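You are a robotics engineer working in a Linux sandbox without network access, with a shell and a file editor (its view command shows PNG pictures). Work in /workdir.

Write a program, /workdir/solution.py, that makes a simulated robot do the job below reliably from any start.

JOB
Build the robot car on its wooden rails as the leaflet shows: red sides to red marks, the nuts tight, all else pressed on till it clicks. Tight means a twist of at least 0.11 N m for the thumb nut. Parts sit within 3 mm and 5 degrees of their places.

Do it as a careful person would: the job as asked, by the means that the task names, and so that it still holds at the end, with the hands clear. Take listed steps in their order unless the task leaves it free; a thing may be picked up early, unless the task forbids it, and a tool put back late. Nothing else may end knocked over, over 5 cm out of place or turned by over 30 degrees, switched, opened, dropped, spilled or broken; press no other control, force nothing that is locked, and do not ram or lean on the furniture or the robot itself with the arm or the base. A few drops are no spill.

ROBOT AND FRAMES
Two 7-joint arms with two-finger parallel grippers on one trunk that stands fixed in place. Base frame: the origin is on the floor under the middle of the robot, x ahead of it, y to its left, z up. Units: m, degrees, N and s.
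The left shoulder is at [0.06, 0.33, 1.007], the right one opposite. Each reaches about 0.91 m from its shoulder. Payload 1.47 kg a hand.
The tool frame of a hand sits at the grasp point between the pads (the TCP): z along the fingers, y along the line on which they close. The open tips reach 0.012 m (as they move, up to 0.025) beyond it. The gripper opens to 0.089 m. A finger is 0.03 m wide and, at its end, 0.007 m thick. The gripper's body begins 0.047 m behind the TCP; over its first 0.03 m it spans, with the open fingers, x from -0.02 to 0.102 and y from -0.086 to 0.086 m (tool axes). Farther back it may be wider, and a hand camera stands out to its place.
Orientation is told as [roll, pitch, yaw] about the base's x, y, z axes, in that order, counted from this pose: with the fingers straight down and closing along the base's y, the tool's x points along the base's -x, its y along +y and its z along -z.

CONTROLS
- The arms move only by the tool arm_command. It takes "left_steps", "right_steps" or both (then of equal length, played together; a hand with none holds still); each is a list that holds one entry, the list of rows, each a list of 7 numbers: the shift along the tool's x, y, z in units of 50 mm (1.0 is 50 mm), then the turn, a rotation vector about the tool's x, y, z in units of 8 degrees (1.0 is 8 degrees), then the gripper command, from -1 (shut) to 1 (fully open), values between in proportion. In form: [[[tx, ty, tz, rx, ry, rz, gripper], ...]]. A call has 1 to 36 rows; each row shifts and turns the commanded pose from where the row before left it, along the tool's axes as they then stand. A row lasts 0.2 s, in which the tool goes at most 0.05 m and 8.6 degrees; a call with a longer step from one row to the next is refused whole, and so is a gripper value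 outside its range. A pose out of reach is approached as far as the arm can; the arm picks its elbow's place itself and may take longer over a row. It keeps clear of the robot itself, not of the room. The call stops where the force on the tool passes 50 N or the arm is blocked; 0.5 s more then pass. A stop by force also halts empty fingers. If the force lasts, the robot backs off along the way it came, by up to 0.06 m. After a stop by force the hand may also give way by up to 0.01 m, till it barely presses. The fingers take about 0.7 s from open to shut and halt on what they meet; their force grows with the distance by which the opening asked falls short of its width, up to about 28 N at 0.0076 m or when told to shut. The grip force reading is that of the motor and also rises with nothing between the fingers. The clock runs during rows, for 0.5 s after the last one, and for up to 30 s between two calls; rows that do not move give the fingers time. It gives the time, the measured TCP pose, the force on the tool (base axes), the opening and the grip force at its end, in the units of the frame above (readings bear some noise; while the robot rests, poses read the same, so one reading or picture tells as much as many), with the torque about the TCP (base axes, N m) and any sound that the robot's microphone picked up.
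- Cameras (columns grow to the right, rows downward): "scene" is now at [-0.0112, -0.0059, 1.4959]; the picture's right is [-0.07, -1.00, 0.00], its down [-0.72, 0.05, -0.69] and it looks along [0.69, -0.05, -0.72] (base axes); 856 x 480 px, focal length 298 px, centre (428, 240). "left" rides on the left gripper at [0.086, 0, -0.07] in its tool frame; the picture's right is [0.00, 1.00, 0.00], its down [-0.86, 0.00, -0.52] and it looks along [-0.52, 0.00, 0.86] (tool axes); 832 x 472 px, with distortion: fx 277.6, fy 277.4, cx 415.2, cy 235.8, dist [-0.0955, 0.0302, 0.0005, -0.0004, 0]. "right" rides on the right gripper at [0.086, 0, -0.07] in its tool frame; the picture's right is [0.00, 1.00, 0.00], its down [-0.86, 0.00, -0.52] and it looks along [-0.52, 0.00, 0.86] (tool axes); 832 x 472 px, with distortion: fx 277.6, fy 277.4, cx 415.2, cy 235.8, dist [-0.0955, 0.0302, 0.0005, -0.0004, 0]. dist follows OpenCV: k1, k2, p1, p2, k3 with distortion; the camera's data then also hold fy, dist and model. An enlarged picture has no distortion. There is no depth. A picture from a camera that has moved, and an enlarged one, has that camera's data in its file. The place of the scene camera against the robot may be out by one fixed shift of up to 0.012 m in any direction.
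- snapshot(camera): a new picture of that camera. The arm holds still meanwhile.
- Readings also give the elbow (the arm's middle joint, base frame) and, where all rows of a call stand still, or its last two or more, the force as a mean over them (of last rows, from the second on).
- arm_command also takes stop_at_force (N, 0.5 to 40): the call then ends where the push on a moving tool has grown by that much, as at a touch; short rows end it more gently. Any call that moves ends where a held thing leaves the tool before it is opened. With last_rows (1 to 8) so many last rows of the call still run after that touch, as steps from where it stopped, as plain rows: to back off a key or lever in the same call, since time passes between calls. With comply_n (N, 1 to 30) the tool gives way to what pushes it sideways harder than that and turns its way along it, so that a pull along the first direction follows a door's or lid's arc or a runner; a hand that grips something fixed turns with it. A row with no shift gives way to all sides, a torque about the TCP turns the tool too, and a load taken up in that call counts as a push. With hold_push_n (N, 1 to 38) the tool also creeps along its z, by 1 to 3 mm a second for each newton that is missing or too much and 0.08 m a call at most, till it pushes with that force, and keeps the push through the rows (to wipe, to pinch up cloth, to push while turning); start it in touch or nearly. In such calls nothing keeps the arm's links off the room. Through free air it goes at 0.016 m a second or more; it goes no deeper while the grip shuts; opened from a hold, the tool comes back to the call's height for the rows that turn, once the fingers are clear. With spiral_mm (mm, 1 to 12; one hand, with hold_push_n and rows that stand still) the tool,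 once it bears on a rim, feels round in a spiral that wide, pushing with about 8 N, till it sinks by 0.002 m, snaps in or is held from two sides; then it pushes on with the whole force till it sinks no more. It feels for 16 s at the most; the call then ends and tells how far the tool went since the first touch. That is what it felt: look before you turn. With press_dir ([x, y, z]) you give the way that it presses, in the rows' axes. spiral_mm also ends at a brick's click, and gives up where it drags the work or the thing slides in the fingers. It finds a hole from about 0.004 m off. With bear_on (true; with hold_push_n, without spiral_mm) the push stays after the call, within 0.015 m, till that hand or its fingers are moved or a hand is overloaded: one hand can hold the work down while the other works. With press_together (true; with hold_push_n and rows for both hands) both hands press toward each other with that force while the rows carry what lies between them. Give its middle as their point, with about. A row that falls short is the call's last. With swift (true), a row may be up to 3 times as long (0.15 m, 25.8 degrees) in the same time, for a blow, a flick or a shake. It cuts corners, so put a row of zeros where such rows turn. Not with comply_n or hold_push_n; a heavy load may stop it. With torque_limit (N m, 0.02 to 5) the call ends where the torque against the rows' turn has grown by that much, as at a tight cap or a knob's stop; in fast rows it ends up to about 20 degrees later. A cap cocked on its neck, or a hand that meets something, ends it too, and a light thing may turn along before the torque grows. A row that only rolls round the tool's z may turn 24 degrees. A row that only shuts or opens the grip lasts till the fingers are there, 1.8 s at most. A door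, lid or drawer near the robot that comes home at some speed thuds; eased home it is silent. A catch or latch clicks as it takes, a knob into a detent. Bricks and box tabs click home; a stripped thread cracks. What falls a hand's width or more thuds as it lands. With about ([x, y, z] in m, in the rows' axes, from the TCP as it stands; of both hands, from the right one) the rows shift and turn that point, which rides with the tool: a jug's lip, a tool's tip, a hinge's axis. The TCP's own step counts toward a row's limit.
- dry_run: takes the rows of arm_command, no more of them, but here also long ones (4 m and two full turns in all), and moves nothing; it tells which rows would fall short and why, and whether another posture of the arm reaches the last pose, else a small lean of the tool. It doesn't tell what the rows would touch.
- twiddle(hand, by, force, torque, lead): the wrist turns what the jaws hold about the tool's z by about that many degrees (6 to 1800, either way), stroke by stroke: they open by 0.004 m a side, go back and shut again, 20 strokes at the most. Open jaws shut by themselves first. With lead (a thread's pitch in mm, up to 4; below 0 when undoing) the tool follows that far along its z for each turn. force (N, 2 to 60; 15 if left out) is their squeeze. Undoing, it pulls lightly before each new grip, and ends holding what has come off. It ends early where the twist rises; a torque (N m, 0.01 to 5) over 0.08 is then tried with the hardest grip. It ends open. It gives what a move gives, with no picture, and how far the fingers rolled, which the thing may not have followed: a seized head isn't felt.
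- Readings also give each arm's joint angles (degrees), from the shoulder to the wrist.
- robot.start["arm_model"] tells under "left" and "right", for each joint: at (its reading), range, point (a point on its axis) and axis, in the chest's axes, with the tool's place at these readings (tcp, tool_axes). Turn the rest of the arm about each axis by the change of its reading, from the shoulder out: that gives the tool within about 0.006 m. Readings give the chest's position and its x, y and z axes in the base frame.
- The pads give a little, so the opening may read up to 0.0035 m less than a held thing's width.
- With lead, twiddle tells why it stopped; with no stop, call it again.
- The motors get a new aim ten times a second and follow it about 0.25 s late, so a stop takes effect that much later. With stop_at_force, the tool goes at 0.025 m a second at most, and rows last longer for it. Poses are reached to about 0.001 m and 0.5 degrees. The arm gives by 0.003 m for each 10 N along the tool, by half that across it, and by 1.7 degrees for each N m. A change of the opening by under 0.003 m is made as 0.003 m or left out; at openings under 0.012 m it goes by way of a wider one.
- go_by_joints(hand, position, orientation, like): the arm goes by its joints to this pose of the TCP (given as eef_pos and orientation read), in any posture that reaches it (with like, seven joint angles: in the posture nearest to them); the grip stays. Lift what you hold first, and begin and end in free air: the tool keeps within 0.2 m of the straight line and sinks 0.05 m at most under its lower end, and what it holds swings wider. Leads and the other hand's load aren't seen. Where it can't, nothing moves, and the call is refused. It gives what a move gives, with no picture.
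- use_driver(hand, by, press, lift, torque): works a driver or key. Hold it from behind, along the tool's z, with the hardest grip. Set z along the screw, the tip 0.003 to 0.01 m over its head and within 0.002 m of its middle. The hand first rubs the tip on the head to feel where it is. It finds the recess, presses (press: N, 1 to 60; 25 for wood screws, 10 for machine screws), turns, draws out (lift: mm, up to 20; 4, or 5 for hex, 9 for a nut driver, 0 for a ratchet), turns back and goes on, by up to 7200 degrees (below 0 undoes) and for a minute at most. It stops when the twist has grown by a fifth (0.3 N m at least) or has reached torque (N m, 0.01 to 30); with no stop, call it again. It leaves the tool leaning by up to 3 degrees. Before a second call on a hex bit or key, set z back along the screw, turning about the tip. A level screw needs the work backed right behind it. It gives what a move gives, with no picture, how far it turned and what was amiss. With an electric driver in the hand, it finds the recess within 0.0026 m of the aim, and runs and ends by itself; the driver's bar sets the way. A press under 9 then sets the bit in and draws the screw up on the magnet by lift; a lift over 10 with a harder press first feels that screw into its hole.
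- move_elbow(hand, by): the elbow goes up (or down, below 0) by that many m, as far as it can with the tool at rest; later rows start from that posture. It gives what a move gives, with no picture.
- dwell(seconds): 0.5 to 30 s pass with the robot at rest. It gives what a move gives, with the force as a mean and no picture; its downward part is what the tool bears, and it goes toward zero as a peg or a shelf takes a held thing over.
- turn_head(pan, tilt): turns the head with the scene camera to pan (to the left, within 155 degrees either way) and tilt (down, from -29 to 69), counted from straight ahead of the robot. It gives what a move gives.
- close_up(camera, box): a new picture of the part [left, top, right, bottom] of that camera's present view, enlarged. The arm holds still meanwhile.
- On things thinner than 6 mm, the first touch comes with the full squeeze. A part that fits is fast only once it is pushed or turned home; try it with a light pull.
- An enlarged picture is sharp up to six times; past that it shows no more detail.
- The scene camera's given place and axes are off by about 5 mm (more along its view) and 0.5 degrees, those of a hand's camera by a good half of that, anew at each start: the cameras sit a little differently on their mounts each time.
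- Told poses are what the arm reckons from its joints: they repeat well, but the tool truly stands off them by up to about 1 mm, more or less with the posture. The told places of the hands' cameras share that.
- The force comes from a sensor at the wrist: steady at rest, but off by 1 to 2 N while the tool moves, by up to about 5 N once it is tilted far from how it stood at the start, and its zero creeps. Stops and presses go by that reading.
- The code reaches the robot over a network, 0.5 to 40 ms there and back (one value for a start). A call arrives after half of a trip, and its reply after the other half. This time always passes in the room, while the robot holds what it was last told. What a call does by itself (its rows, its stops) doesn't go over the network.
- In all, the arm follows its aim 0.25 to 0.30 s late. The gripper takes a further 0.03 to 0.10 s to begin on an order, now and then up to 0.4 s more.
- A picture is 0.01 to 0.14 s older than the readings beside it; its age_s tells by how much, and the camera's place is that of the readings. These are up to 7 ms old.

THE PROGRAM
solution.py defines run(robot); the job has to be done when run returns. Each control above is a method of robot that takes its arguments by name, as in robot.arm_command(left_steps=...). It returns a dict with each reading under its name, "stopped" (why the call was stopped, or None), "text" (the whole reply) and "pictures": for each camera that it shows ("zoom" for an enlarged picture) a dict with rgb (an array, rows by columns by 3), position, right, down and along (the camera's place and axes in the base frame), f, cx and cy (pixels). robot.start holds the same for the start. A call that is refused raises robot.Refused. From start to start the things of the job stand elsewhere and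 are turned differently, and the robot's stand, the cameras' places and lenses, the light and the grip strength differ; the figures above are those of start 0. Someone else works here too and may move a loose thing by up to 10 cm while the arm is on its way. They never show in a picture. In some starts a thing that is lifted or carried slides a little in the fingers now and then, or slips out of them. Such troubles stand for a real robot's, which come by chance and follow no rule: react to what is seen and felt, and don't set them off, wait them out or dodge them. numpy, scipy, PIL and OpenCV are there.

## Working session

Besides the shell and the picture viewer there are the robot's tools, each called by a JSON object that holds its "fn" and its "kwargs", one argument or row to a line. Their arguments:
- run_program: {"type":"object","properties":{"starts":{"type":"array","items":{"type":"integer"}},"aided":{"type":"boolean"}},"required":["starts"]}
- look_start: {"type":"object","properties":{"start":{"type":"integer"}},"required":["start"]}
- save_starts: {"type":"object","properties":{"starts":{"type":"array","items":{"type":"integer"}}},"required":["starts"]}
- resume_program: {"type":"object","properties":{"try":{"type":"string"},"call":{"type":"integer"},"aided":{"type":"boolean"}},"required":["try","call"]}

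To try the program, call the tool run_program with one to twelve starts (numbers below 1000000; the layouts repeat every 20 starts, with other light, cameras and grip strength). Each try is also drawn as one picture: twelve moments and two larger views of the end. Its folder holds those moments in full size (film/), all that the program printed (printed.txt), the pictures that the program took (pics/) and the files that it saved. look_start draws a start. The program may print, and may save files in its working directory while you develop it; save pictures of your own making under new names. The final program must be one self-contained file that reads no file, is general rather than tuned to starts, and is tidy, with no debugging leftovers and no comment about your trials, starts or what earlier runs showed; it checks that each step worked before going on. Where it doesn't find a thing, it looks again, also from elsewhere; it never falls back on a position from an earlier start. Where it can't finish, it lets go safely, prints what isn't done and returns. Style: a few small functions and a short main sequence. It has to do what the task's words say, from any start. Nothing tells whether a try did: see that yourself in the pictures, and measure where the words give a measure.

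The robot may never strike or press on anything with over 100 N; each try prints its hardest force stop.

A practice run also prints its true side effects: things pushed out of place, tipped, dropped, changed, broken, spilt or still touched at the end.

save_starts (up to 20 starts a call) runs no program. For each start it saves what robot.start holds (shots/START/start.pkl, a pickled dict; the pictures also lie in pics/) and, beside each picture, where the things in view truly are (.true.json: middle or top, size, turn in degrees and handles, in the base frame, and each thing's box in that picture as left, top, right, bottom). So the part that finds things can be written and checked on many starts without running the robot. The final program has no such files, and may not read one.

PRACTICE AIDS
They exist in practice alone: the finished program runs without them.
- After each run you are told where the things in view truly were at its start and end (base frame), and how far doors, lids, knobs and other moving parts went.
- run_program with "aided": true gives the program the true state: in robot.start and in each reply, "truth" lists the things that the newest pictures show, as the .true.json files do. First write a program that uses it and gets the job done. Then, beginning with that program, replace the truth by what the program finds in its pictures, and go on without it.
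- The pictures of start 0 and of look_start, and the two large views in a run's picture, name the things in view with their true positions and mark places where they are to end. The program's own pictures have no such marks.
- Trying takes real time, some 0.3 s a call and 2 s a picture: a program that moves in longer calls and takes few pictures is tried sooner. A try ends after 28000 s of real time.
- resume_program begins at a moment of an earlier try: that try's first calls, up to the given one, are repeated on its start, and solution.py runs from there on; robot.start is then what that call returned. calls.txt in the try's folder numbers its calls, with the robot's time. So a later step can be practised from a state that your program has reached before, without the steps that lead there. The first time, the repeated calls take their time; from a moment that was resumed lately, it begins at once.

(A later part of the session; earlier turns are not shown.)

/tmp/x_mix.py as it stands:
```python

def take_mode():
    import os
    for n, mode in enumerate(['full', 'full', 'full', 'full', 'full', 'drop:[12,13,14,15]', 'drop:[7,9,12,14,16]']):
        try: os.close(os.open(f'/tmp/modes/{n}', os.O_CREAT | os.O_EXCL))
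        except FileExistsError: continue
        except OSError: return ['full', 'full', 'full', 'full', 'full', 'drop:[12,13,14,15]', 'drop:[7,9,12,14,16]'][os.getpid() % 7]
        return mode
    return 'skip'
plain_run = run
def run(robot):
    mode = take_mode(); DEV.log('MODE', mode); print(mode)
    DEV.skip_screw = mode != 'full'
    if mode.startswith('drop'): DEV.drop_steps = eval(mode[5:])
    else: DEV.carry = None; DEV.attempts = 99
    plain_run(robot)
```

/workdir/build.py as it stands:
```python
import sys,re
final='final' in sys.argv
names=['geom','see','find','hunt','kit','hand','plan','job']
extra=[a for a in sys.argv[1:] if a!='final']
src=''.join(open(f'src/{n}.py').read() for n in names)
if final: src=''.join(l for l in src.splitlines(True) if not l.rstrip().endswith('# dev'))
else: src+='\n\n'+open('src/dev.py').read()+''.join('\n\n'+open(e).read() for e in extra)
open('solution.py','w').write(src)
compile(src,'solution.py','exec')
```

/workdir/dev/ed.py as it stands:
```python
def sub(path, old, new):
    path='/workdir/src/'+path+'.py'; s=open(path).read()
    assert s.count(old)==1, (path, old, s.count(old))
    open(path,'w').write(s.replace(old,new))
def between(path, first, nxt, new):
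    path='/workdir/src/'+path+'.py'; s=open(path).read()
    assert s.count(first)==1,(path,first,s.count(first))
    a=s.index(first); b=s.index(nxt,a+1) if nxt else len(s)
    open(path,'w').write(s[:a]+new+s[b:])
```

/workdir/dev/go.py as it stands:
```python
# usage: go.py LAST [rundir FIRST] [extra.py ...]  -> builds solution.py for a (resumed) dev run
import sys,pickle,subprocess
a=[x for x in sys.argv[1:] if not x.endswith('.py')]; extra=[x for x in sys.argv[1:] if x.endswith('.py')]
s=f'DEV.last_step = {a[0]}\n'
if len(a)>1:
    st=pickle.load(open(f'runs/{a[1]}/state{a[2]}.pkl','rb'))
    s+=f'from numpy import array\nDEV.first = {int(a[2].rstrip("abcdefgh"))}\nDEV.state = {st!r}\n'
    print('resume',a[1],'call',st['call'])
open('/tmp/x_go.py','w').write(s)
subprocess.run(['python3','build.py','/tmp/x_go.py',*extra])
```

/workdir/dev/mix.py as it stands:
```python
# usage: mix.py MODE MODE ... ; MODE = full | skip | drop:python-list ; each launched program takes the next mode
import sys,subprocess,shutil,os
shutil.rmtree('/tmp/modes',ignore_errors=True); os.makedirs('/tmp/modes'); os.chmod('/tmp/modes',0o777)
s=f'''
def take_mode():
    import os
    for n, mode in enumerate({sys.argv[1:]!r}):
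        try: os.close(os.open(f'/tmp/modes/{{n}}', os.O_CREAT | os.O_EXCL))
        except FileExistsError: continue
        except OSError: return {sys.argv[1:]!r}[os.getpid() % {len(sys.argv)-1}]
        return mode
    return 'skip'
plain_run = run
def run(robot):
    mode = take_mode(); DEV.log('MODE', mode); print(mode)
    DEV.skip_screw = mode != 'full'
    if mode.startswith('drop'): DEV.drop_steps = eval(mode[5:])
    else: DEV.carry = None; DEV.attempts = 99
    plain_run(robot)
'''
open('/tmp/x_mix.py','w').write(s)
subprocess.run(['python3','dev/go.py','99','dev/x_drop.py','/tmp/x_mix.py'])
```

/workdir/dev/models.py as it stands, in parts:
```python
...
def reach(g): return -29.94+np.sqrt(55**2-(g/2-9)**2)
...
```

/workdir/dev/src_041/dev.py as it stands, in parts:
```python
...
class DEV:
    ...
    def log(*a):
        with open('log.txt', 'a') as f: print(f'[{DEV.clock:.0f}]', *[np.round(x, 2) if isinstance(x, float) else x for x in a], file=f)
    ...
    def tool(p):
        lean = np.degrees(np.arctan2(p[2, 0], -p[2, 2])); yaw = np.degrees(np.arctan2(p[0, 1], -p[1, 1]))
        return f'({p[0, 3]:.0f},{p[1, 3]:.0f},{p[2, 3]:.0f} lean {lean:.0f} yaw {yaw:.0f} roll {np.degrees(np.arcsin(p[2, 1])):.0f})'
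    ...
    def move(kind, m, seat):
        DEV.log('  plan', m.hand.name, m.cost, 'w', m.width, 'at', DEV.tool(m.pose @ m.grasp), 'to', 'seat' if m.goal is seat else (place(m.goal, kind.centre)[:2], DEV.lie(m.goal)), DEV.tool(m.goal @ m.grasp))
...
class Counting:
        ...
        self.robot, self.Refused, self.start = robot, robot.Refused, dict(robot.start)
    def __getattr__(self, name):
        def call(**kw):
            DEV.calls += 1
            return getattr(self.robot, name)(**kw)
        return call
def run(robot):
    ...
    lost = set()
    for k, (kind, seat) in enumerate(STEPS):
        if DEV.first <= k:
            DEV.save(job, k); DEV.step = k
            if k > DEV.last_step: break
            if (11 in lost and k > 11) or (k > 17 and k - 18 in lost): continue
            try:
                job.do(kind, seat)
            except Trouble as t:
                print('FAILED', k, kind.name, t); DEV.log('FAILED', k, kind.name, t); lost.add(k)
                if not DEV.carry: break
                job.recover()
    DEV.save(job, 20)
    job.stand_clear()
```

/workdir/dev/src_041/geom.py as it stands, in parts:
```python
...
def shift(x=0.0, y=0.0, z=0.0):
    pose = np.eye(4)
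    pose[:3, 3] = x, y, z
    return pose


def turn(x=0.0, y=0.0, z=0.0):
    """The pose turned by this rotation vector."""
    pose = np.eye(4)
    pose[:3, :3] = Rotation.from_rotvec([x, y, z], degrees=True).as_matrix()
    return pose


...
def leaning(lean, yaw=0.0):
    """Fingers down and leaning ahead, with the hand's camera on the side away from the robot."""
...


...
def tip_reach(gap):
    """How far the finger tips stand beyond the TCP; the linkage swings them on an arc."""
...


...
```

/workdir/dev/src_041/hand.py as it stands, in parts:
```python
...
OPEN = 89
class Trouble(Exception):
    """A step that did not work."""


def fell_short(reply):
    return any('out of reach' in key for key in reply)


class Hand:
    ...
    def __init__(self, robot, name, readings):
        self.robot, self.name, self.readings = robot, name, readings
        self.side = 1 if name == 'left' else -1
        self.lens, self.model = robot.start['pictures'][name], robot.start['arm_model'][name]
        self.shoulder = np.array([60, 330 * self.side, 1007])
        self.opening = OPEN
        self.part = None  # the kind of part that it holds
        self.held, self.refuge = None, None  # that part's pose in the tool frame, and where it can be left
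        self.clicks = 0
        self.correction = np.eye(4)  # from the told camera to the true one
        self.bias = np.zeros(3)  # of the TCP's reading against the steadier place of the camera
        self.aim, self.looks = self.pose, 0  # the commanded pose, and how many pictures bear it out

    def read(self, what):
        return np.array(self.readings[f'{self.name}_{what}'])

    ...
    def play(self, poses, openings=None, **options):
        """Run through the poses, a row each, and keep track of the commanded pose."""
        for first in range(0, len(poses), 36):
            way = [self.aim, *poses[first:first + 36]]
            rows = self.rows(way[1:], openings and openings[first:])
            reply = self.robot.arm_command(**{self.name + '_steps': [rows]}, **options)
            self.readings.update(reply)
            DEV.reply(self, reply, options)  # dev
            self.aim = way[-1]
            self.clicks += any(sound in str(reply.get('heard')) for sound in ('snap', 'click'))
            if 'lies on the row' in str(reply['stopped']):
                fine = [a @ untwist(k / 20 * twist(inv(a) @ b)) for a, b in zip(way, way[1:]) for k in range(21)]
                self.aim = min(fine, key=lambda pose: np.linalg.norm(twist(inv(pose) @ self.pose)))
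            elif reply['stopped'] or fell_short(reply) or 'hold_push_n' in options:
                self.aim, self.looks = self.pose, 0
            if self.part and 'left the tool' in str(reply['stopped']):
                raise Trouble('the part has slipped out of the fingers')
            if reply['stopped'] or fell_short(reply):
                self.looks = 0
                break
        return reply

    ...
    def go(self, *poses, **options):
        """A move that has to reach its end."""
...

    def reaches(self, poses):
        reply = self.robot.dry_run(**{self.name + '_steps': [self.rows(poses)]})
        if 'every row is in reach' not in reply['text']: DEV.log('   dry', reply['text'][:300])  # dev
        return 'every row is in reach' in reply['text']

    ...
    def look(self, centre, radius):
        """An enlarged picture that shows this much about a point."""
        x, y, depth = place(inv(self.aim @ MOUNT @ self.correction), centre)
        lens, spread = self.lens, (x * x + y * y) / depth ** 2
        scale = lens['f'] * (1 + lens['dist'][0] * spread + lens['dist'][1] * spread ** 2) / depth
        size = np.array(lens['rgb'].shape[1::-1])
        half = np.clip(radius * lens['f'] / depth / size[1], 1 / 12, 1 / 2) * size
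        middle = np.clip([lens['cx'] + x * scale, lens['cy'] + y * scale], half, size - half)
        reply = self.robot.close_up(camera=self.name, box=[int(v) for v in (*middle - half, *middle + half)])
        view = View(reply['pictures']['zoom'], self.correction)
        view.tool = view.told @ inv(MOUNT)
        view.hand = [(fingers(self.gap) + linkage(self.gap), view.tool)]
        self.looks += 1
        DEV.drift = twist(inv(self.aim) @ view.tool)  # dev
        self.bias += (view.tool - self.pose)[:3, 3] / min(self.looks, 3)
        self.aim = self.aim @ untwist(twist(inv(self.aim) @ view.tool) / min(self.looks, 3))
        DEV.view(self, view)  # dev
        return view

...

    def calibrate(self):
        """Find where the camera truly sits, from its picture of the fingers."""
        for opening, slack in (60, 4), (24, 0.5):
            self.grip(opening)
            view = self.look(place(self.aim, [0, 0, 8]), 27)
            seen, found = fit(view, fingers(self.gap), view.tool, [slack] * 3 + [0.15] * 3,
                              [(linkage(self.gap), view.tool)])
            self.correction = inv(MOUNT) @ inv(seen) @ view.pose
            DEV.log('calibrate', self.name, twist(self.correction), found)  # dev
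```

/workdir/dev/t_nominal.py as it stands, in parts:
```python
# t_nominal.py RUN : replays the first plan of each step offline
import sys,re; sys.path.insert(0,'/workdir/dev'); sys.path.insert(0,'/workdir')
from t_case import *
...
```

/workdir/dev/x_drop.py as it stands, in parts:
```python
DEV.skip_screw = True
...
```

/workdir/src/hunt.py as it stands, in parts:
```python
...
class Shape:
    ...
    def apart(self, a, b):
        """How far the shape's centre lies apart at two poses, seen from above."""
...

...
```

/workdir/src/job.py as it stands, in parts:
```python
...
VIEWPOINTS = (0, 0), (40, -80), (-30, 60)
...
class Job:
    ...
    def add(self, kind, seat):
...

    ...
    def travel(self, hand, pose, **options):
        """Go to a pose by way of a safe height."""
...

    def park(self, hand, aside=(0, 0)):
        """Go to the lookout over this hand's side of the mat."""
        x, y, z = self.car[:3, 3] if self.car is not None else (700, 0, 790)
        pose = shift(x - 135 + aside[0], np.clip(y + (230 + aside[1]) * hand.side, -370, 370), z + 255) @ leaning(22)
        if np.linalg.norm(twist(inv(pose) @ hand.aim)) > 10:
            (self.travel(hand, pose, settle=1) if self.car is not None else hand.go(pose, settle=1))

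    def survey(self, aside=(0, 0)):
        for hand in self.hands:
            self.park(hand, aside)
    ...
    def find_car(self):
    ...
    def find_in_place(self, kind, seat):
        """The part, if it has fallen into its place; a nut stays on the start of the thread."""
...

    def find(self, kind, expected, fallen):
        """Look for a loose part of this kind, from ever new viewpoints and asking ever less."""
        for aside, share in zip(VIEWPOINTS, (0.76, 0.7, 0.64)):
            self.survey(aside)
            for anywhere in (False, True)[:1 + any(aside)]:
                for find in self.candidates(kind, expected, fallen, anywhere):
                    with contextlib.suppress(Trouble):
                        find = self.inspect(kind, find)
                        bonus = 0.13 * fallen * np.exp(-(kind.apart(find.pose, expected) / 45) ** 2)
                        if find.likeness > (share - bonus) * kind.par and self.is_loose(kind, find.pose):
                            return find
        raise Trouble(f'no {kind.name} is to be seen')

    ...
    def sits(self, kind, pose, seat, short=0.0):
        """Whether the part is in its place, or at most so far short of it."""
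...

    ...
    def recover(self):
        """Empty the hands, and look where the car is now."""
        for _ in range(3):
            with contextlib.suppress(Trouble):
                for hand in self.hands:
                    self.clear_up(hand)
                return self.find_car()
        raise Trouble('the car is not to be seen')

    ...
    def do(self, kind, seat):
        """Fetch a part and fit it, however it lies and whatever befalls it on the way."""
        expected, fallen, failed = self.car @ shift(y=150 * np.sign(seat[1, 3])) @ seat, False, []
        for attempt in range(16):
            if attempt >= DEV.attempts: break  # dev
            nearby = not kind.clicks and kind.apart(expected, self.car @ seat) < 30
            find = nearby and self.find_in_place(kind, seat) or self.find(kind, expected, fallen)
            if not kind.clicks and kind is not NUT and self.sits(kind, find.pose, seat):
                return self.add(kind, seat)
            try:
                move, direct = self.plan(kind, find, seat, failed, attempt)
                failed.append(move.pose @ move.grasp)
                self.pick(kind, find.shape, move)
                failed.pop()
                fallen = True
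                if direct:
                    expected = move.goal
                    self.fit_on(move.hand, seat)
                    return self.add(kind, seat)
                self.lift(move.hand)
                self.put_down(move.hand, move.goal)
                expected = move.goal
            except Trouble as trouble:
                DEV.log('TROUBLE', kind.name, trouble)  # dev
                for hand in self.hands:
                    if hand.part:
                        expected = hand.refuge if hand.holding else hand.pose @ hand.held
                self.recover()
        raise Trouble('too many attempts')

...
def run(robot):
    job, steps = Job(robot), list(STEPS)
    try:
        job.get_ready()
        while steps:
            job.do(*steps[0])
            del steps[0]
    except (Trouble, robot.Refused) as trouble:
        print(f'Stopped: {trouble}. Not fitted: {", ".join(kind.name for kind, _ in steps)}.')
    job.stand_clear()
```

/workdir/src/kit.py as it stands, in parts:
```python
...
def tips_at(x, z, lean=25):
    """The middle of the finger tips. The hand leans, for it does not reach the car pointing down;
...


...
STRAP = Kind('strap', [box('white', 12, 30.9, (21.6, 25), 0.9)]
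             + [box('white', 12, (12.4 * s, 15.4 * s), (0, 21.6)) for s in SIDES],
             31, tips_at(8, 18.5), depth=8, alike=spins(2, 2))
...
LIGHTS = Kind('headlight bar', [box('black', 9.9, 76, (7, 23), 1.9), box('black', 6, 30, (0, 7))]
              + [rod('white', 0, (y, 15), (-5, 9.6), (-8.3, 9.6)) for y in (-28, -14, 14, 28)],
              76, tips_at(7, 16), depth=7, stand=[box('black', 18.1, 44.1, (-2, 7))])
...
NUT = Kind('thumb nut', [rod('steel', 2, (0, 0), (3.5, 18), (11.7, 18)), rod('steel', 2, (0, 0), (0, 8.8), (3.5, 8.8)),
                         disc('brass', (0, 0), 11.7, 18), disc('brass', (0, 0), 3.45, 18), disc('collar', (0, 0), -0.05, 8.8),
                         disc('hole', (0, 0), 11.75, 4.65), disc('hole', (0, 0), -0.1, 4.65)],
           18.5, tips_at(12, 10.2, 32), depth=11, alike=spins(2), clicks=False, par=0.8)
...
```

```bash
cd /workdir && grep -E "===|plan|dry|TROUBLE|DROP|short by" runs/042_start66/log.txt | cut -c1-250 | head -60; grep -l "another posture" runs/0[34]*/log.txt | tr '\n' ' '; grep -h "another posture" runs/0[34]*/log.txt | grep -v "^\[\(49\|50\)" | cut -c1-200 | head -20
```

```text
[26] === 0 call 20 wall 26 cpu 5 MB 277
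[36]   plan left 0.5 w 19.0 at (606,80,790 lean 25 yaw 0 roll 0) to seat (754,-19,823 lean 25 yaw -0 roll 0)
[66] === 1 call 46 wall 63 cpu 12 MB 378
[75]   plan right 0.0 w 19.0 at (607,-189,790 lean 25 yaw -0 roll 0) to seat (754,-90,823 lean 25 yaw -0 roll -0)
[102] === 2 call 71 wall 98 cpu 19 MB 378
[112]   plan left 0.07 w 31.0 at (585,150,792 lean 25 yaw -0 roll 0) to seat (755,-19,825 lean 25 yaw -0 roll -0)
[143] === 3 call 96 wall 141 cpu 26 MB 387
[154]   plan right 0.0 w 31.0 at (586,-259,792 lean 25 yaw -0 roll 0) to seat (754,-90,825 lean 25 yaw -0 roll 0)
[186] === 4 call 123 wall 187 cpu 31 MB 486
[194]   plan right 0.0 w 56.0 at (651,-269,790 lean 25 yaw 0 roll 0) to seat (698,-55,824 lean 25 yaw -0 roll -0)
[227] === 5 call 149 wall 238 cpu 37 MB 486
[236]   plan left 0.0 w 42.0 at (651,160,782 lean 20 yaw 0 roll 0) to seat (665,-54,818 lean 20 yaw 0 roll -0)
[268] === 6 call 175 wall 280 cpu 44 MB 486
[279]   plan right 1.64 w 76.0 at (584,-354,784 lean 41 yaw 0 roll 0) to seat (629,-54,817 lean 41 yaw -0 roll 0)
[319] === 7 call 201 wall 335 cpu 58 MB 486
[329]   plan left 0.14 w 12.0 at (709,130,803 lean 30 yaw -1 roll 0) to seat (796,-16,836 lean 30 yaw 0 roll 0)
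[345] DROP spacer cut 16 hover 15 at [81.   38.   70.98]
[345] TROUBLE spacer injected
[360] === 8 call 227 wall 370 cpu 68 MB 513
[370]   plan right 0.0 w 12.0 at (710,-239,803 lean 30 yaw 3 roll 0) to seat (796,-93,836 lean 30 yaw -0 roll -0)
[370]    dry right hand would fall short: row 4, 5, 6 (row 4: the arm is stretched; short by 0.025 m and 0.0 degrees; another posture of the arm reaches the last pose)
[370]   plan right 0.01 w 12.0 at (710,-238,803 lean 30 yaw -12 roll 0) to seat (796,-93,836 lean 30 yaw -0 roll -0)
[370]    dry right hand would fall short: row 4, 5, 6 (row 4: the arm is stretched; short by 0.036 m and 3.0 degrees; another posture of the arm reaches the last pose)
[370]   plan right 0.02 w 12.0 at (710,-241,803 lean 30 yaw 18 roll 0) to seat (796,-93,836 lean 30 yaw -0 roll -0)
[370]    dry right hand would fall short: row 4, 5, 6 (row 4: the arm is stretched; short by 0.022 m and 2.0 degrees; another posture of the arm reaches the last pose)
[370]   plan right 0.04 w 12.0 at (710,-237,803 lean 30 yaw -27 roll 0) to seat (796,-93,836 lean 30 yaw -0 roll -0)
[370]    dry right hand would fall short: row 4, 5, 6 (row 4: the arm is stretched; short by 0.061 m and 10.0 degrees; another posture of the arm reaches the last pose)
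[370]   plan right 0.06 w 12.0 at (711,-242,803 lean 30 yaw 33 roll 0) to seat (796,-93,836 lean 30 yaw -0 roll -0)
[370]    dry right hand would fall short: row 5, 6, 7 (row 5: joint 7 at its end (1 is at the shoulder); short by 0.023 m and 4.0 degrees; another posture of the arm reaches the last pose)
[370]   plan right 0.09 w 12.0 at (711,-236,803 lean 30 yaw -42 roll 0) to seat (796,-93,836 lean 30 yaw -0 roll -0)
[370]    dry right hand would fall short: row 2, 3, 4, 5, 6, 7 (row 2: the arm is stretched; short by 0.009 m and 8.0 degrees; another posture of the arm reaches the last pose)
[370]   plan right 0.12 w 12.0 at (711,-243,803 lean 30 yaw 48 roll 0) to seat (796,-93,836 lean 30 yaw -0 roll -0)
[370]    dry right hand would fall short: row 2, 3, 4, 5, 6, 7 (row 2: joint 7 at its end (1 is at the shoulder); short by 0.016 m and 14.0 degrees; another posture of the arm reaches the last pose)
[370]   plan right 0.16 w 12.0 at (712,-235,803 lean 30 yaw -57 roll 0) to seat (796,-93,836 lean 30 yaw -0 roll -0)
[370]    dry right hand would fall short: row 2, 3, 4, 5, 6, 7 (row 2: the arm is stretched; short by 0.02 m and 25.0 degrees; another posture of the arm reaches the last pose)
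[370]   plan right 0.17 w 12.0 at (706,-240,803 lean 38 yaw 3 roll 0) to seat (792,-93,836 lean 38 yaw -0 roll -0)
[370]    dry right hand would fall short: row 5, 6 (row 5: the arm is stretched; short by 0.061 m and 1.0 degrees; another posture of the arm reaches the last pose)
[370]   plan right 0.17 w 12.0 at (706,-237,803 lean 38 yaw -12 roll 0) to seat (792,-93,836 lean 38 yaw -0 roll -0)
[370]    dry right hand would fall short: row 5, 6 (row 5: the arm is stretched; short by 0.068 m and 5.0 degrees; another posture of the arm reaches the last pose)
[370]   plan right 0.18 w 12.0 at (706,-242,803 lean 38 yaw 18 roll 0) to seat (792,-93,836 lean 38 yaw -0 roll -0)
[370]    dry right hand would fall short: row 5, 6 (row 5: the arm is stretched; short by 0.056 m and 5.0 degrees; another posture of the arm reaches the last pose)
[370]   plan right 0.2 w 12.0 at (712,-243,803 lean 30 yaw 63 roll 0) to seat (796,-93,836 lean 30 yaw -0 roll -0)
[370]    dry right hand would fall short: row 2, 3, 4, 5, 6, 7, 8, 9 (row 2: joint 7 at its end (1 is at the shoulder); short by 0.006 m and 8.0 degrees; another posture of the arm reaches the last pose)
[370]   plan right 0.0 w 12.0 at (710,-239,803 lean 30 yaw 3 roll 0) to seat (796,-93,836 lean 30 yaw -0 roll -0)
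[370]    dry right hand would fall short: row 4, 5, 6 (row 4: the arm is stretched; short by 0.025 m and 0.0 degrees; another posture of the arm reaches the last pose)
[370]   plan right 0.04 w 12.0 at (710,-237,803 lean 30 yaw -27 roll 0) to seat (796,-93,836 lean 30 yaw -0 roll -0)
[370]    dry right hand would fall short: row 4, 5, 6 (row 4: the arm is stretched; short by 0.061 m and 10.0 degrees; another posture of the arm reaches the last pose)
[370]   plan right 0.12 w 12.0 at (711,-243,803 lean 30 yaw 48 roll 0) to seat (796,-93,836 lean 30 yaw -0 roll -0)
[370]    dry right hand would fall short: row 2, 3, 4, 5, 6, 7 (row 2: joint 7 at its end (1 is at the shoulder); short by 0.016 m and 14.0 degrees; another posture of the arm reaches the last pose)
[370]   plan right 0.17 w 12.0 at (706,-237,803 lean 38 yaw -12 roll 0) to seat (792,-93,836 lean 38 yaw -0 roll -0)
[370]    dry right hand would fall short: row 5, 6 (row 5: the arm is stretched; short by 0.068 m and 5.0 degrees; another posture of the arm reaches the last pose)
[370]   plan right 0.2 w 12.0 at (707,-235,803 lean 38 yaw -27 roll 0) to seat (792,-93,836 lean 38 yaw -0 roll -0)
[370]    dry right hand would fall short: row 5, 6 (row 5: the arm is stretched; short by 0.083 m and 14.0 degrees; another posture of the arm reaches the last pose)
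[370]   plan right 0.26 w 12.0 at (713,-235,803 lean 30 yaw -72 roll 0) to seat (796,-93,836 lean 30 yaw -0 roll -0)
[370]    dry right hand would fall short: row 2, 3, 4, 5, 6, 7, 8, 9 (row 2: the arm is stretched; short by 0.01 m and 16.0 degrees; another posture of the arm reaches the last pose)
[370]   plan right 0.33 w 12.0 at (710,-232,803 lean 38 yaw -57 roll 0) to seat (792,-93,836 lean 38 yaw -0 roll -0)
[370]    dry right hand would fall short: row 2, 3, 4, 5, 6, 7 (row 2: the arm is stretched; short by 0.013 m and 19.0 degrees; another posture of the arm reaches the last pose)
[370]   plan right 0.36 w 12.0 at (702,-243,802 lean 46 yaw 18 roll 0) to seat (788,-93,835 lean 46 yaw -0 roll -0)
[370]    dry right hand would fall short: row 5, 6 (row 5: the arm is stretched; short by 0.015 m and 2.0 degrees; another posture of the arm reaches the last pose)
[370]   plan right 0.4 w 12.0 at (704,-246,802 lean 46 yaw 33 roll 0) to seat (788,-93,835 lean 46 yaw -0 roll -0)
runs/030_start33/log.txt runs/032_start45/log.txt runs/036_start53/log.txt runs/036_start55/log.txt runs/041_start62/log.txt runs/041_start64/log.txt runs/042_start66/log.txt runs/042_start69/log.txt runs/043_start66/log.txt [468]    dry right hand would fall short: row 5, 6 (row 5: the arm would meet the other arm; short by 0.009 m and 0.0 degrees; another posture of the arm reaches the last pose)
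[468]    dry right hand would fall short: row 5, 6 (row 5: the arm would meet the other arm; short by 0.013 m and 0.0 degrees; another posture of the arm reaches the last pose)
[914]    dry right hand would fall short: row 4, 5, 6, 7 (row 4: the arm would meet the other arm; short by 0.079 m and 4.0 degrees; another posture of the arm reaches the last pose)
[914]    dry right hand would fall short: row 4, 5, 6, 7 (row 4: the arm would meet the other arm; short by 0.079 m and 4.0 degrees; another posture of the arm reaches the last pose)
[914]    dry right hand would fall short: row 4, 5, 6, 7 (row 4: the arm would meet the other arm; short by 0.08 m and 4.0 degrees; another posture of the arm reaches the last pose)
[914]    dry right hand would fall short: row 4, 5, 6, 7 (row 4: the arm would meet the other arm; short by 0.083 m and 1.0 degrees; another posture of the arm reaches the last pose)
[967]    dry right hand would fall short: row 4, 5, 6, 7 (row 4: the arm would meet the other arm; short by 0.082 m and 1.0 degrees; another posture of the arm reaches the last pose)
[967]    dry right hand would fall short: row 4, 5, 6, 7 (row 4: the arm would meet the other arm; short by 0.082 m and 1.0 degrees; another posture of the arm reaches the last pose)
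[967]    dry right hand would fall short: row 4, 5, 6, 7 (row 4: the arm would meet the other arm; short by 0.08 m and 1.0 degrees; another posture of the arm reaches the last pose)
[967]    dry right hand would fall short: row 4, 5, 6, 7 (row 4: the arm would meet the other arm; short by 0.082 m and 1.0 degrees; another posture of the arm reaches the last pose)
[967]    dry right hand would fall short: row 4, 5, 6, 7 (row 4: the arm would meet the other arm; short by 0.081 m and 1.0 degrees; another posture of the arm reaches the last pose)
[967]    dry right hand would fall short: row 4, 5, 6, 7 (row 4: the arm would meet the other arm; short by 0.082 m and 1.0 degrees; another posture of the arm reaches the last pose)
[967]    dry right hand would fall short: row 4, 5, 6, 7 (row 4: the arm would meet the other arm; short by 0.082 m and 1.0 degrees; another posture of the arm reaches the last pose)
[967]    dry right hand would fall short: row 4, 5, 6, 7 (row 4: the arm would meet the other arm; short by 0.082 m and 1.0 degrees; another posture of the arm reaches the last pose)
[967]    dry right hand would fall short: row 4, 5, 6, 7 (row 4: the arm would meet the other arm; short by 0.082 m and 1.0 degrees; another posture of the arm reaches the last pose)
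[967]    dry right hand would fall short: row 4, 6 (row 4: the arm would meet the other arm; short by 0.026 m and 0.0 degrees; another posture of the arm reaches the last pose)
[967]    dry right hand would fall short: row 4, 5, 6, 7 (row 4: the arm would meet the other arm; short by 0.082 m and 1.0 degrees; another posture of the arm reaches the last pose)
[967]    dry right hand would fall short: row 4, 5, 6, 7 (row 4: the arm would meet the other arm; short by 0.082 m and 1.0 degrees; another posture of the arm reaches the last pose)
[967]    dry right hand would fall short: row 4, 5, 6, 7 (row 4: the arm would meet the other arm; short by 0.078 m and 2.0 degrees; another posture of the arm reaches the last pose)
[967]    dry right hand would fall short: row 4, 5, 6, 7 (row 4: the arm would meet the other arm; short by 0.081 m and 1.0 degrees; another posture of the arm reaches the last pose)
```

```bash
cd /workdir && for f in runs/036*/log.txt runs/04[12]*/log.txt; do awk '/=== 6 /,/=== 7 /' $f | grep plan | head -1 | cut -c1-110; done; cat > dev/x_post.py <<'E'
def hook(job):
    hand = job.hands[1]
    def say(t, hand=hand): DEV.log(t, DEV.tool(hand.pose), hand.read('joint angles'), hand.read('elbow') * 1000)
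    def to(x, y, z=891):
        pose = shift(x, y, z) @ leaning(26)
        r = hand.move(pose, settle=2); say('at')
    say('start'); say('left', job.hands[0])
    hand.opening = OPEN
    job.park(hand); say('park')
    j = hand.read('joint angles'); like = [*j[:4], j[4] - 180, -j[5], j[6] + 180]
    try:
        r = hand.robot.go_by_joints(hand='right', position=[float(v) for v in hand.read('eef_pos')], orientation=[float(v) for v in hand.read('orientation')], like=[float(v) for v in like])
        hand.readings.update(r); DEV.log(r['text'][:1200]); hand.aim = hand.pose; say('flipped')
    except hand.robot.Refused as e:
        DEV.log('refused', e)
    job.travel(hand, shift(667.3, -94.2, 891) @ leaning(26), settle=2); say('stand1')
    to(707, -14)
    job.park(hand); say('park')
DEV.hook = hook
E
python3 dev/go.py 11 042_start66 11 dev/x_post.py
```

```text
[287]   plan right 0.0 w 76.0 at (588,-355,784 lean 25 yaw 0 roll 0) to seat (635,-55,816 lean 25 yaw -0 roll 
[459]   plan right 0.0 w 76.0 at (589,-355,785 lean 25 yaw 0 roll 0) to seat (635,-55,817 lean 25 yaw -0 roll 
[492]   plan right 0.39 w 76.0 at (588,-355,784 lean 25 yaw 0 roll 0) to seat (634,-53,817 lean 25 yaw 0 roll 
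[309]   plan right 0.0 w 76.0 at (588,-355,785 lean 25 yaw -0 roll 0) to seat (634,-54,817 lean 25 yaw -0 roll
[296]   plan right 0.49 w 76.0 at (588,-355,785 lean 25 yaw 0 roll 0) to seat (632,-54,816 lean 25 yaw -0 roll
[492]   plan right 0.43 w 76.0 at (587,-353,782 lean 25 yaw 0 roll 0) to seat (632,-54,817 lean 25 yaw 0 roll 
[521]   plan right 0.0 w 76.0 at (588,-355,784 lean 25 yaw 0 roll 0) to seat (634,-54,817 lean 25 yaw -0 roll 
[382]   plan right 0.29 w 76.0 at (588,-354,784 lean 25 yaw 0 roll 0) to seat (634,-56,817 lean 25 yaw -0 roll
[600]   plan right 0.0 w 76.0 at (587,-356,784 lean 25 yaw -0 roll 0) to seat (632,-57,817 lean 25 yaw -0 roll
[314]   plan right 0.0 w 76.0 at (589,-355,785 lean 25 yaw -0 roll 0) to seat (635,-55,818 lean 25 yaw -0 roll
[483]   plan right 0.0 w 76.0 at (588,-355,784 lean 25 yaw -0 roll 0) to seat (635,-55,817 lean 25 yaw -0 roll
[295]   plan right 0.0 w 76.0 at (590,-355,785 lean 25 yaw 0 roll 0) to seat (635,-53,818 lean 25 yaw -0 roll 
[295]   plan right 0.0 w 76.0 at (589,-354,785 lean 25 yaw -0 roll 0) to seat (635,-53,817 lean 25 yaw -0 roll
[355]   plan right 0.0 w 76.0 at (588,-356,783 lean 25 yaw 0 roll 0) to seat (634,-56,817 lean 25 yaw -0 roll 
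[296]   plan right 0.0 w 76.0 at (589,-355,784 lean 25 yaw -0 roll 0) to seat (636,-54,817 lean 25 yaw -0 roll
[279]   plan right 1.64 w 76.0 at (584,-354,784 lean 41 yaw 0 roll 0) to seat (629,-54,817 lean 41 yaw -0 roll
[383]   plan right 0.0 w 76.0 at (589,-355,784 lean 25 yaw 0 roll 0) to seat (635,-56,817 lean 25 yaw -0 roll 
[295]   plan right 0.0 w 76.0 at (589,-353,785 lean 25 yaw 0 roll 0) to seat (635,-53,817 lean 25 yaw 0 roll 0
[274]   plan right 0.0 w 76.0 at (588,-355,784 lean 25 yaw 0 roll 0) to seat (635,-56,817 lean 25 yaw 0 roll 0
[269]   plan right 0.29 w 76.0 at (587,-355,785 lean 25 yaw 0 roll 0) to seat (633,-54,818 lean 25 yaw -0 roll
[279]   plan right 0.0 w 76.0 at (588,-355,784 lean 25 yaw -0 roll 0) to seat (634,-54,817 lean 25 yaw -0 roll
resume 042_start66 call 327
```

{"fn": "resume_program", "kwargs": {
  "try": "042_start66",
  "call": 327
}}

```text
start 66: the program ran to its end; ended at 501 s after 5 calls; force stops 0; side effects: none; picture: runs/044_start66/film.png
truly, at the start (base frame, m): gear motor middle [0.607, 0.085, 0.762], turned 177.0 degrees; gear motor middle [0.606, -0.195, 0.762], turned 3.0 degrees; long spacer middle [0.712, 0.08, 0.769], turned -90.0 degrees; long spacer middle [0.712, -0.19, 0.769], turned -90.0 degrees; long spacer middle [0.712, 0.13, 0.769], turned -90.0 degrees; long spacer middle [0.712, -0.24, 0.769], turned -90.0 degrees; upper deck middle [0.774, 0.235, 0.77], turned -90.0 degrees; motor strap middle [0.587, 0.15, 0.763], turned -90.0 degrees; motor strap middle [0.587, -0.26, 0.763], turned -90.0 degrees; green power pack middle [0.652, -0.27, 0.765], turned -90.0 degrees; motor driver unit middle [0.652, 0.16, 0.764], turned -90.0 degrees; headlight bar middle [0.586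, -0.355, 0.764], turned -90.0 degrees; thumb nut middle [0.747, -0.32, 0.757], turned -90.0 degrees; thumb nut middle [0.747, -0.37, 0.757], turned -90.0 degrees; thumb nut middle [0.697, -0.32, 0.757], turned -90.0 degrees; thumb nut middle [0.697, -0.37, 0.757], turned -90.0 degrees
truly, at the end (base frame, m): gear motor middle [0.755, -0.015, 0.795], turned -122.0 degrees; gear motor middle [0.756, -0.095, 0.795], turned -58.0 degrees; long spacer middle [0.672, -0.01, 0.802], turned -78.0 degrees; long spacer middle [0.672, -0.099, 0.802], turned -95.0 degrees; long spacer middle [0.8, -0.016, 0.802], turned -96.0 degrees; long spacer middle [0.801, -0.093, 0.802], turned -48.0 degrees; upper deck middle [0.774, 0.235, 0.77], turned -90.0 degrees; motor strap middle [0.758, -0.02, 0.798], turned -90.0 degrees; motor strap middle [0.758, -0.09, 0.798], turned -90.0 degrees; green power pack middle [0.702, -0.055, 0.8], turned -90.0 degrees; motor driver unit middle [0.667, -0.055, 0.799], turned -90.0 degrees; headlight bar middle [0.635, -0.055, 0.798], turned -90.0 degrees; thumb nut middle [0.748, -0.32, 0.757], turned -90.0 degrees; thumb nut middle [0.748, -0.37, 0.757], turned -90.0 degrees; thumb nut middle [0.698, -0.32, 0.757], turned -90.0 degrees; thumb nut middle [0.698, -0.37, 0.757], turned -90.0 degrees
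```

```bash
cd /workdir; cut -c1-900 runs/044_start66/log.txt
```

```text
[0] start (669,-99,885 lean 30 yaw 0 roll 0) [   9.6   52.9   39.3   62.7  122.9  -55.1 -123.5] [ 308.9 -253.9 1151.2]
[0] left (584,176,1037 lean 22 yaw -0 roll 0) [ 26.6  -2.4  -7.9 115.3  -9.9  46.4  24.2] [  98.8  319.1 1302.1]
[489] park (584,-284,1037 lean 22 yaw -0 roll -0) [ -28.2   27.6   54.2   78.9  147.7  -64.5 -152.1] [ 223.9 -369.  1252.1]
[489] clock: 494.0
left_eef_pos: [0.5831, 0.1753, 1.0376]
left_orientation: [0.1, 22.2, 180.0]
left_wrist_force: [0.0, 0.1, 0.1]
left_wrist_torque: [-0.02, 0.03, 0.0]
left_finger_gap: 0.0889
left_grip_force: 0.1
left_joint angles: [26.6, -2.4, -7.8, 115.3, -9.9, 46.4, 24.2]
left_elbow: [0.0988, 0.3191, 1.3021]
right_eef_pos: [0.5826, -0.2851, 1.0377]
right_orientation: [-0.1, 22.4, -180.0]
right_wrist_force: [0.6, 0.2, 0.5]
right_wrist_torque: [-0.02, 0.12, 0.0]
right_finger_gap: 0.0889
right_grip_force: 0.0
right_joint angles: [-8.2, -7.3, 13.2, 120.8, -0.4, 44.0, 5.4]
right_elbow: [0.075, -0.32, 1.304]
chest position: [0.0, 0.0, 1.0069]
chest axes: [[1.0, 0.0, 0.0], [0.0, 1.0, 0.0], [0.0, 0.0, 1.0]]
head pan, tilt: [-8.1, 46.6]
[489] flipped (583,-285,1037 lean 22 yaw 0 roll -0) [ -8.2  -7.3  13.2 120.8  -0.4  44.    5.4] [  75. -320. 1304.]
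[497] stand1 (668,-94,890 lean 26 yaw -0 roll 0) [  9.9  26.2  14.3 104.  -32.7  30.   47.3] [ 230.  -286.9 1247. ]
[498] at (708,-14,890 lean 26 yaw -0 roll 0) [ 18.4  39.6  13.6  82.3 -32.8  39.8  49.3] [ 271. -247. 1200.]
[501] park (585,-284,1037 lean 22 yaw -0 roll -0) [ -7.8  -6.8  12.9 120.2  -0.4  44.6   5.6] [  77.  -320.9 1304. ]
```

```bash
cd /workdir && python3 - <<'E'
import sys; sys.path.insert(0,'/workdir/dev')
from ed import *
sub('hand','''    """A step that did not work."""
''','''    """A step that did not work."""


class GiveUp(Exception):
    """The job can't go on."""
''')
sub('hand','''        self.clicks = 0
''','''        self.clicks = 0
        self.posture = None  # its joint angles at the lookout
''')
sub('hand','''    def read(self, what):
''','''    def call(self, control, **arguments):
        try:
            return getattr(self.robot, control)(**arguments)
        except self.robot.Refused as refusal:
            raise Trouble(str(refusal)) from refusal

    def read(self, what):
''')
sub('hand',"self.robot.arm_command(**{self.name + '_steps': [rows]}, **options)","self.call('arm_command', **{self.name + '_steps': [rows]}, **options)")
sub('hand',"self.robot.dry_run(**{","self.call('dry_run', **{")
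sub('hand',"self.robot.close_up(camera","self.call('close_up', camera")
sub('hand','''    def calibrate(self):
''','''    def unwind(self):
        """Take up the first posture again. A far lean can flip the wrist over, which costs it much reach."""
        self.posture = self.posture or self.read('joint angles').tolist()
        if abs(self.read('joint angles') - self.posture).max() > 75:
            DEV.log('UNWIND', self.name, self.read('joint angles'), self.posture)  # dev
            self.readings.update(self.call('go_by_joints', hand=self.name, position=self.read('eef_pos').tolist(),
                                           orientation=self.read('orientation').tolist(), like=self.posture))
            self.aim, self.looks = self.pose, 0
            DEV.log('  unwound', self.read('joint angles'), DEV.tool(self.pose))  # dev

    def calibrate(self):
''')
sub('job','''            (self.travel(hand, pose, settle=1) if self.car is not None else hand.go(pose, settle=1))
''','''            (self.travel(hand, pose, settle=1) if self.car is not None else hand.go(pose, settle=1))
        with contextlib.suppress(Trouble):
            hand.unwind()
''')
sub('job',"zip(VIEWPOINTS, (0.76, 0.7, 0.64))","zip(2 * VIEWPOINTS, (0.76, 0.7, 0.64, 0.64, 0.64, 0.6))")
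sub('job',"raise Trouble(f'no {kind.name} is to be seen')","raise GiveUp(f'no {kind.name} is to be seen')")
sub('job','''                return self.find_car()
        raise Trouble(''','''                return self.find_car()
        raise GiveUp(''')
sub('job','''            nearby = not kind.clicks and kind.apart(expected, self.car @ seat) < 30
            find = nearby and self.find_in_place(kind, seat) or self.find(kind, expected, fallen)
            if not kind.clicks and kind is not NUT and self.sits(kind, find.pose, seat):
                return self.add(kind, seat)
            try:
''','''            try:
                nearby = fallen and not kind.clicks and kind.apart(expected, self.car @ seat) < 30
                find = nearby and self.find_in_place(kind, seat) or self.find(kind, expected, fallen)
                if not kind.clicks and kind is not NUT and self.sits(kind, find.pose, seat):
                    return self.add(kind, seat)
''')
sub('job',"raise Trouble('too many attempts')","raise GiveUp(f'the {kind.name} could not be fitted in many attempts')")
sub('job',"except (Trouble, robot.Refused) as trouble:","except (Trouble, GiveUp) as trouble:")
sub('dev',"except Trouble as t:","except (Trouble, GiveUp) as t:")
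sub('dev',"    def __getattr__(self, name):","    def __getattr__(self, name):")
E
grep -n "Trouble\|GiveUp" src/job.py | wc -l
```

```text
24
```

```bash
cd /workdir && python3 - <<'E'
s=open('dev/mix.py').read()
s=s.replace("    plain_run(robot)\n","""    if mode.startswith('flip'):
        LIGHTS.grasps = LIGHTS.grasps[2:]
        STRAP.grasps = np.array(tips_at(8, 18.5, 25)[2:]) @ shift(-15) @ turn(y=float(mode[4:])) @ shift(15) @ shift(z=-tip_reach(31))
    plain_run(robot)
""")
open('dev/mix.py','w').write(s)
E
python3 dev/mix.py flip0 flip8 'drop:range(0,20,2)' 'drop:range(1,20,2)' 'drop:[0,2,5,6,11,16,17,18,19]' 'drop:[1,3,4,6,11,16,17,18,19]' 'drop:[4,5,8,10,11,13,17,18]'
```

```text
(no output)
```

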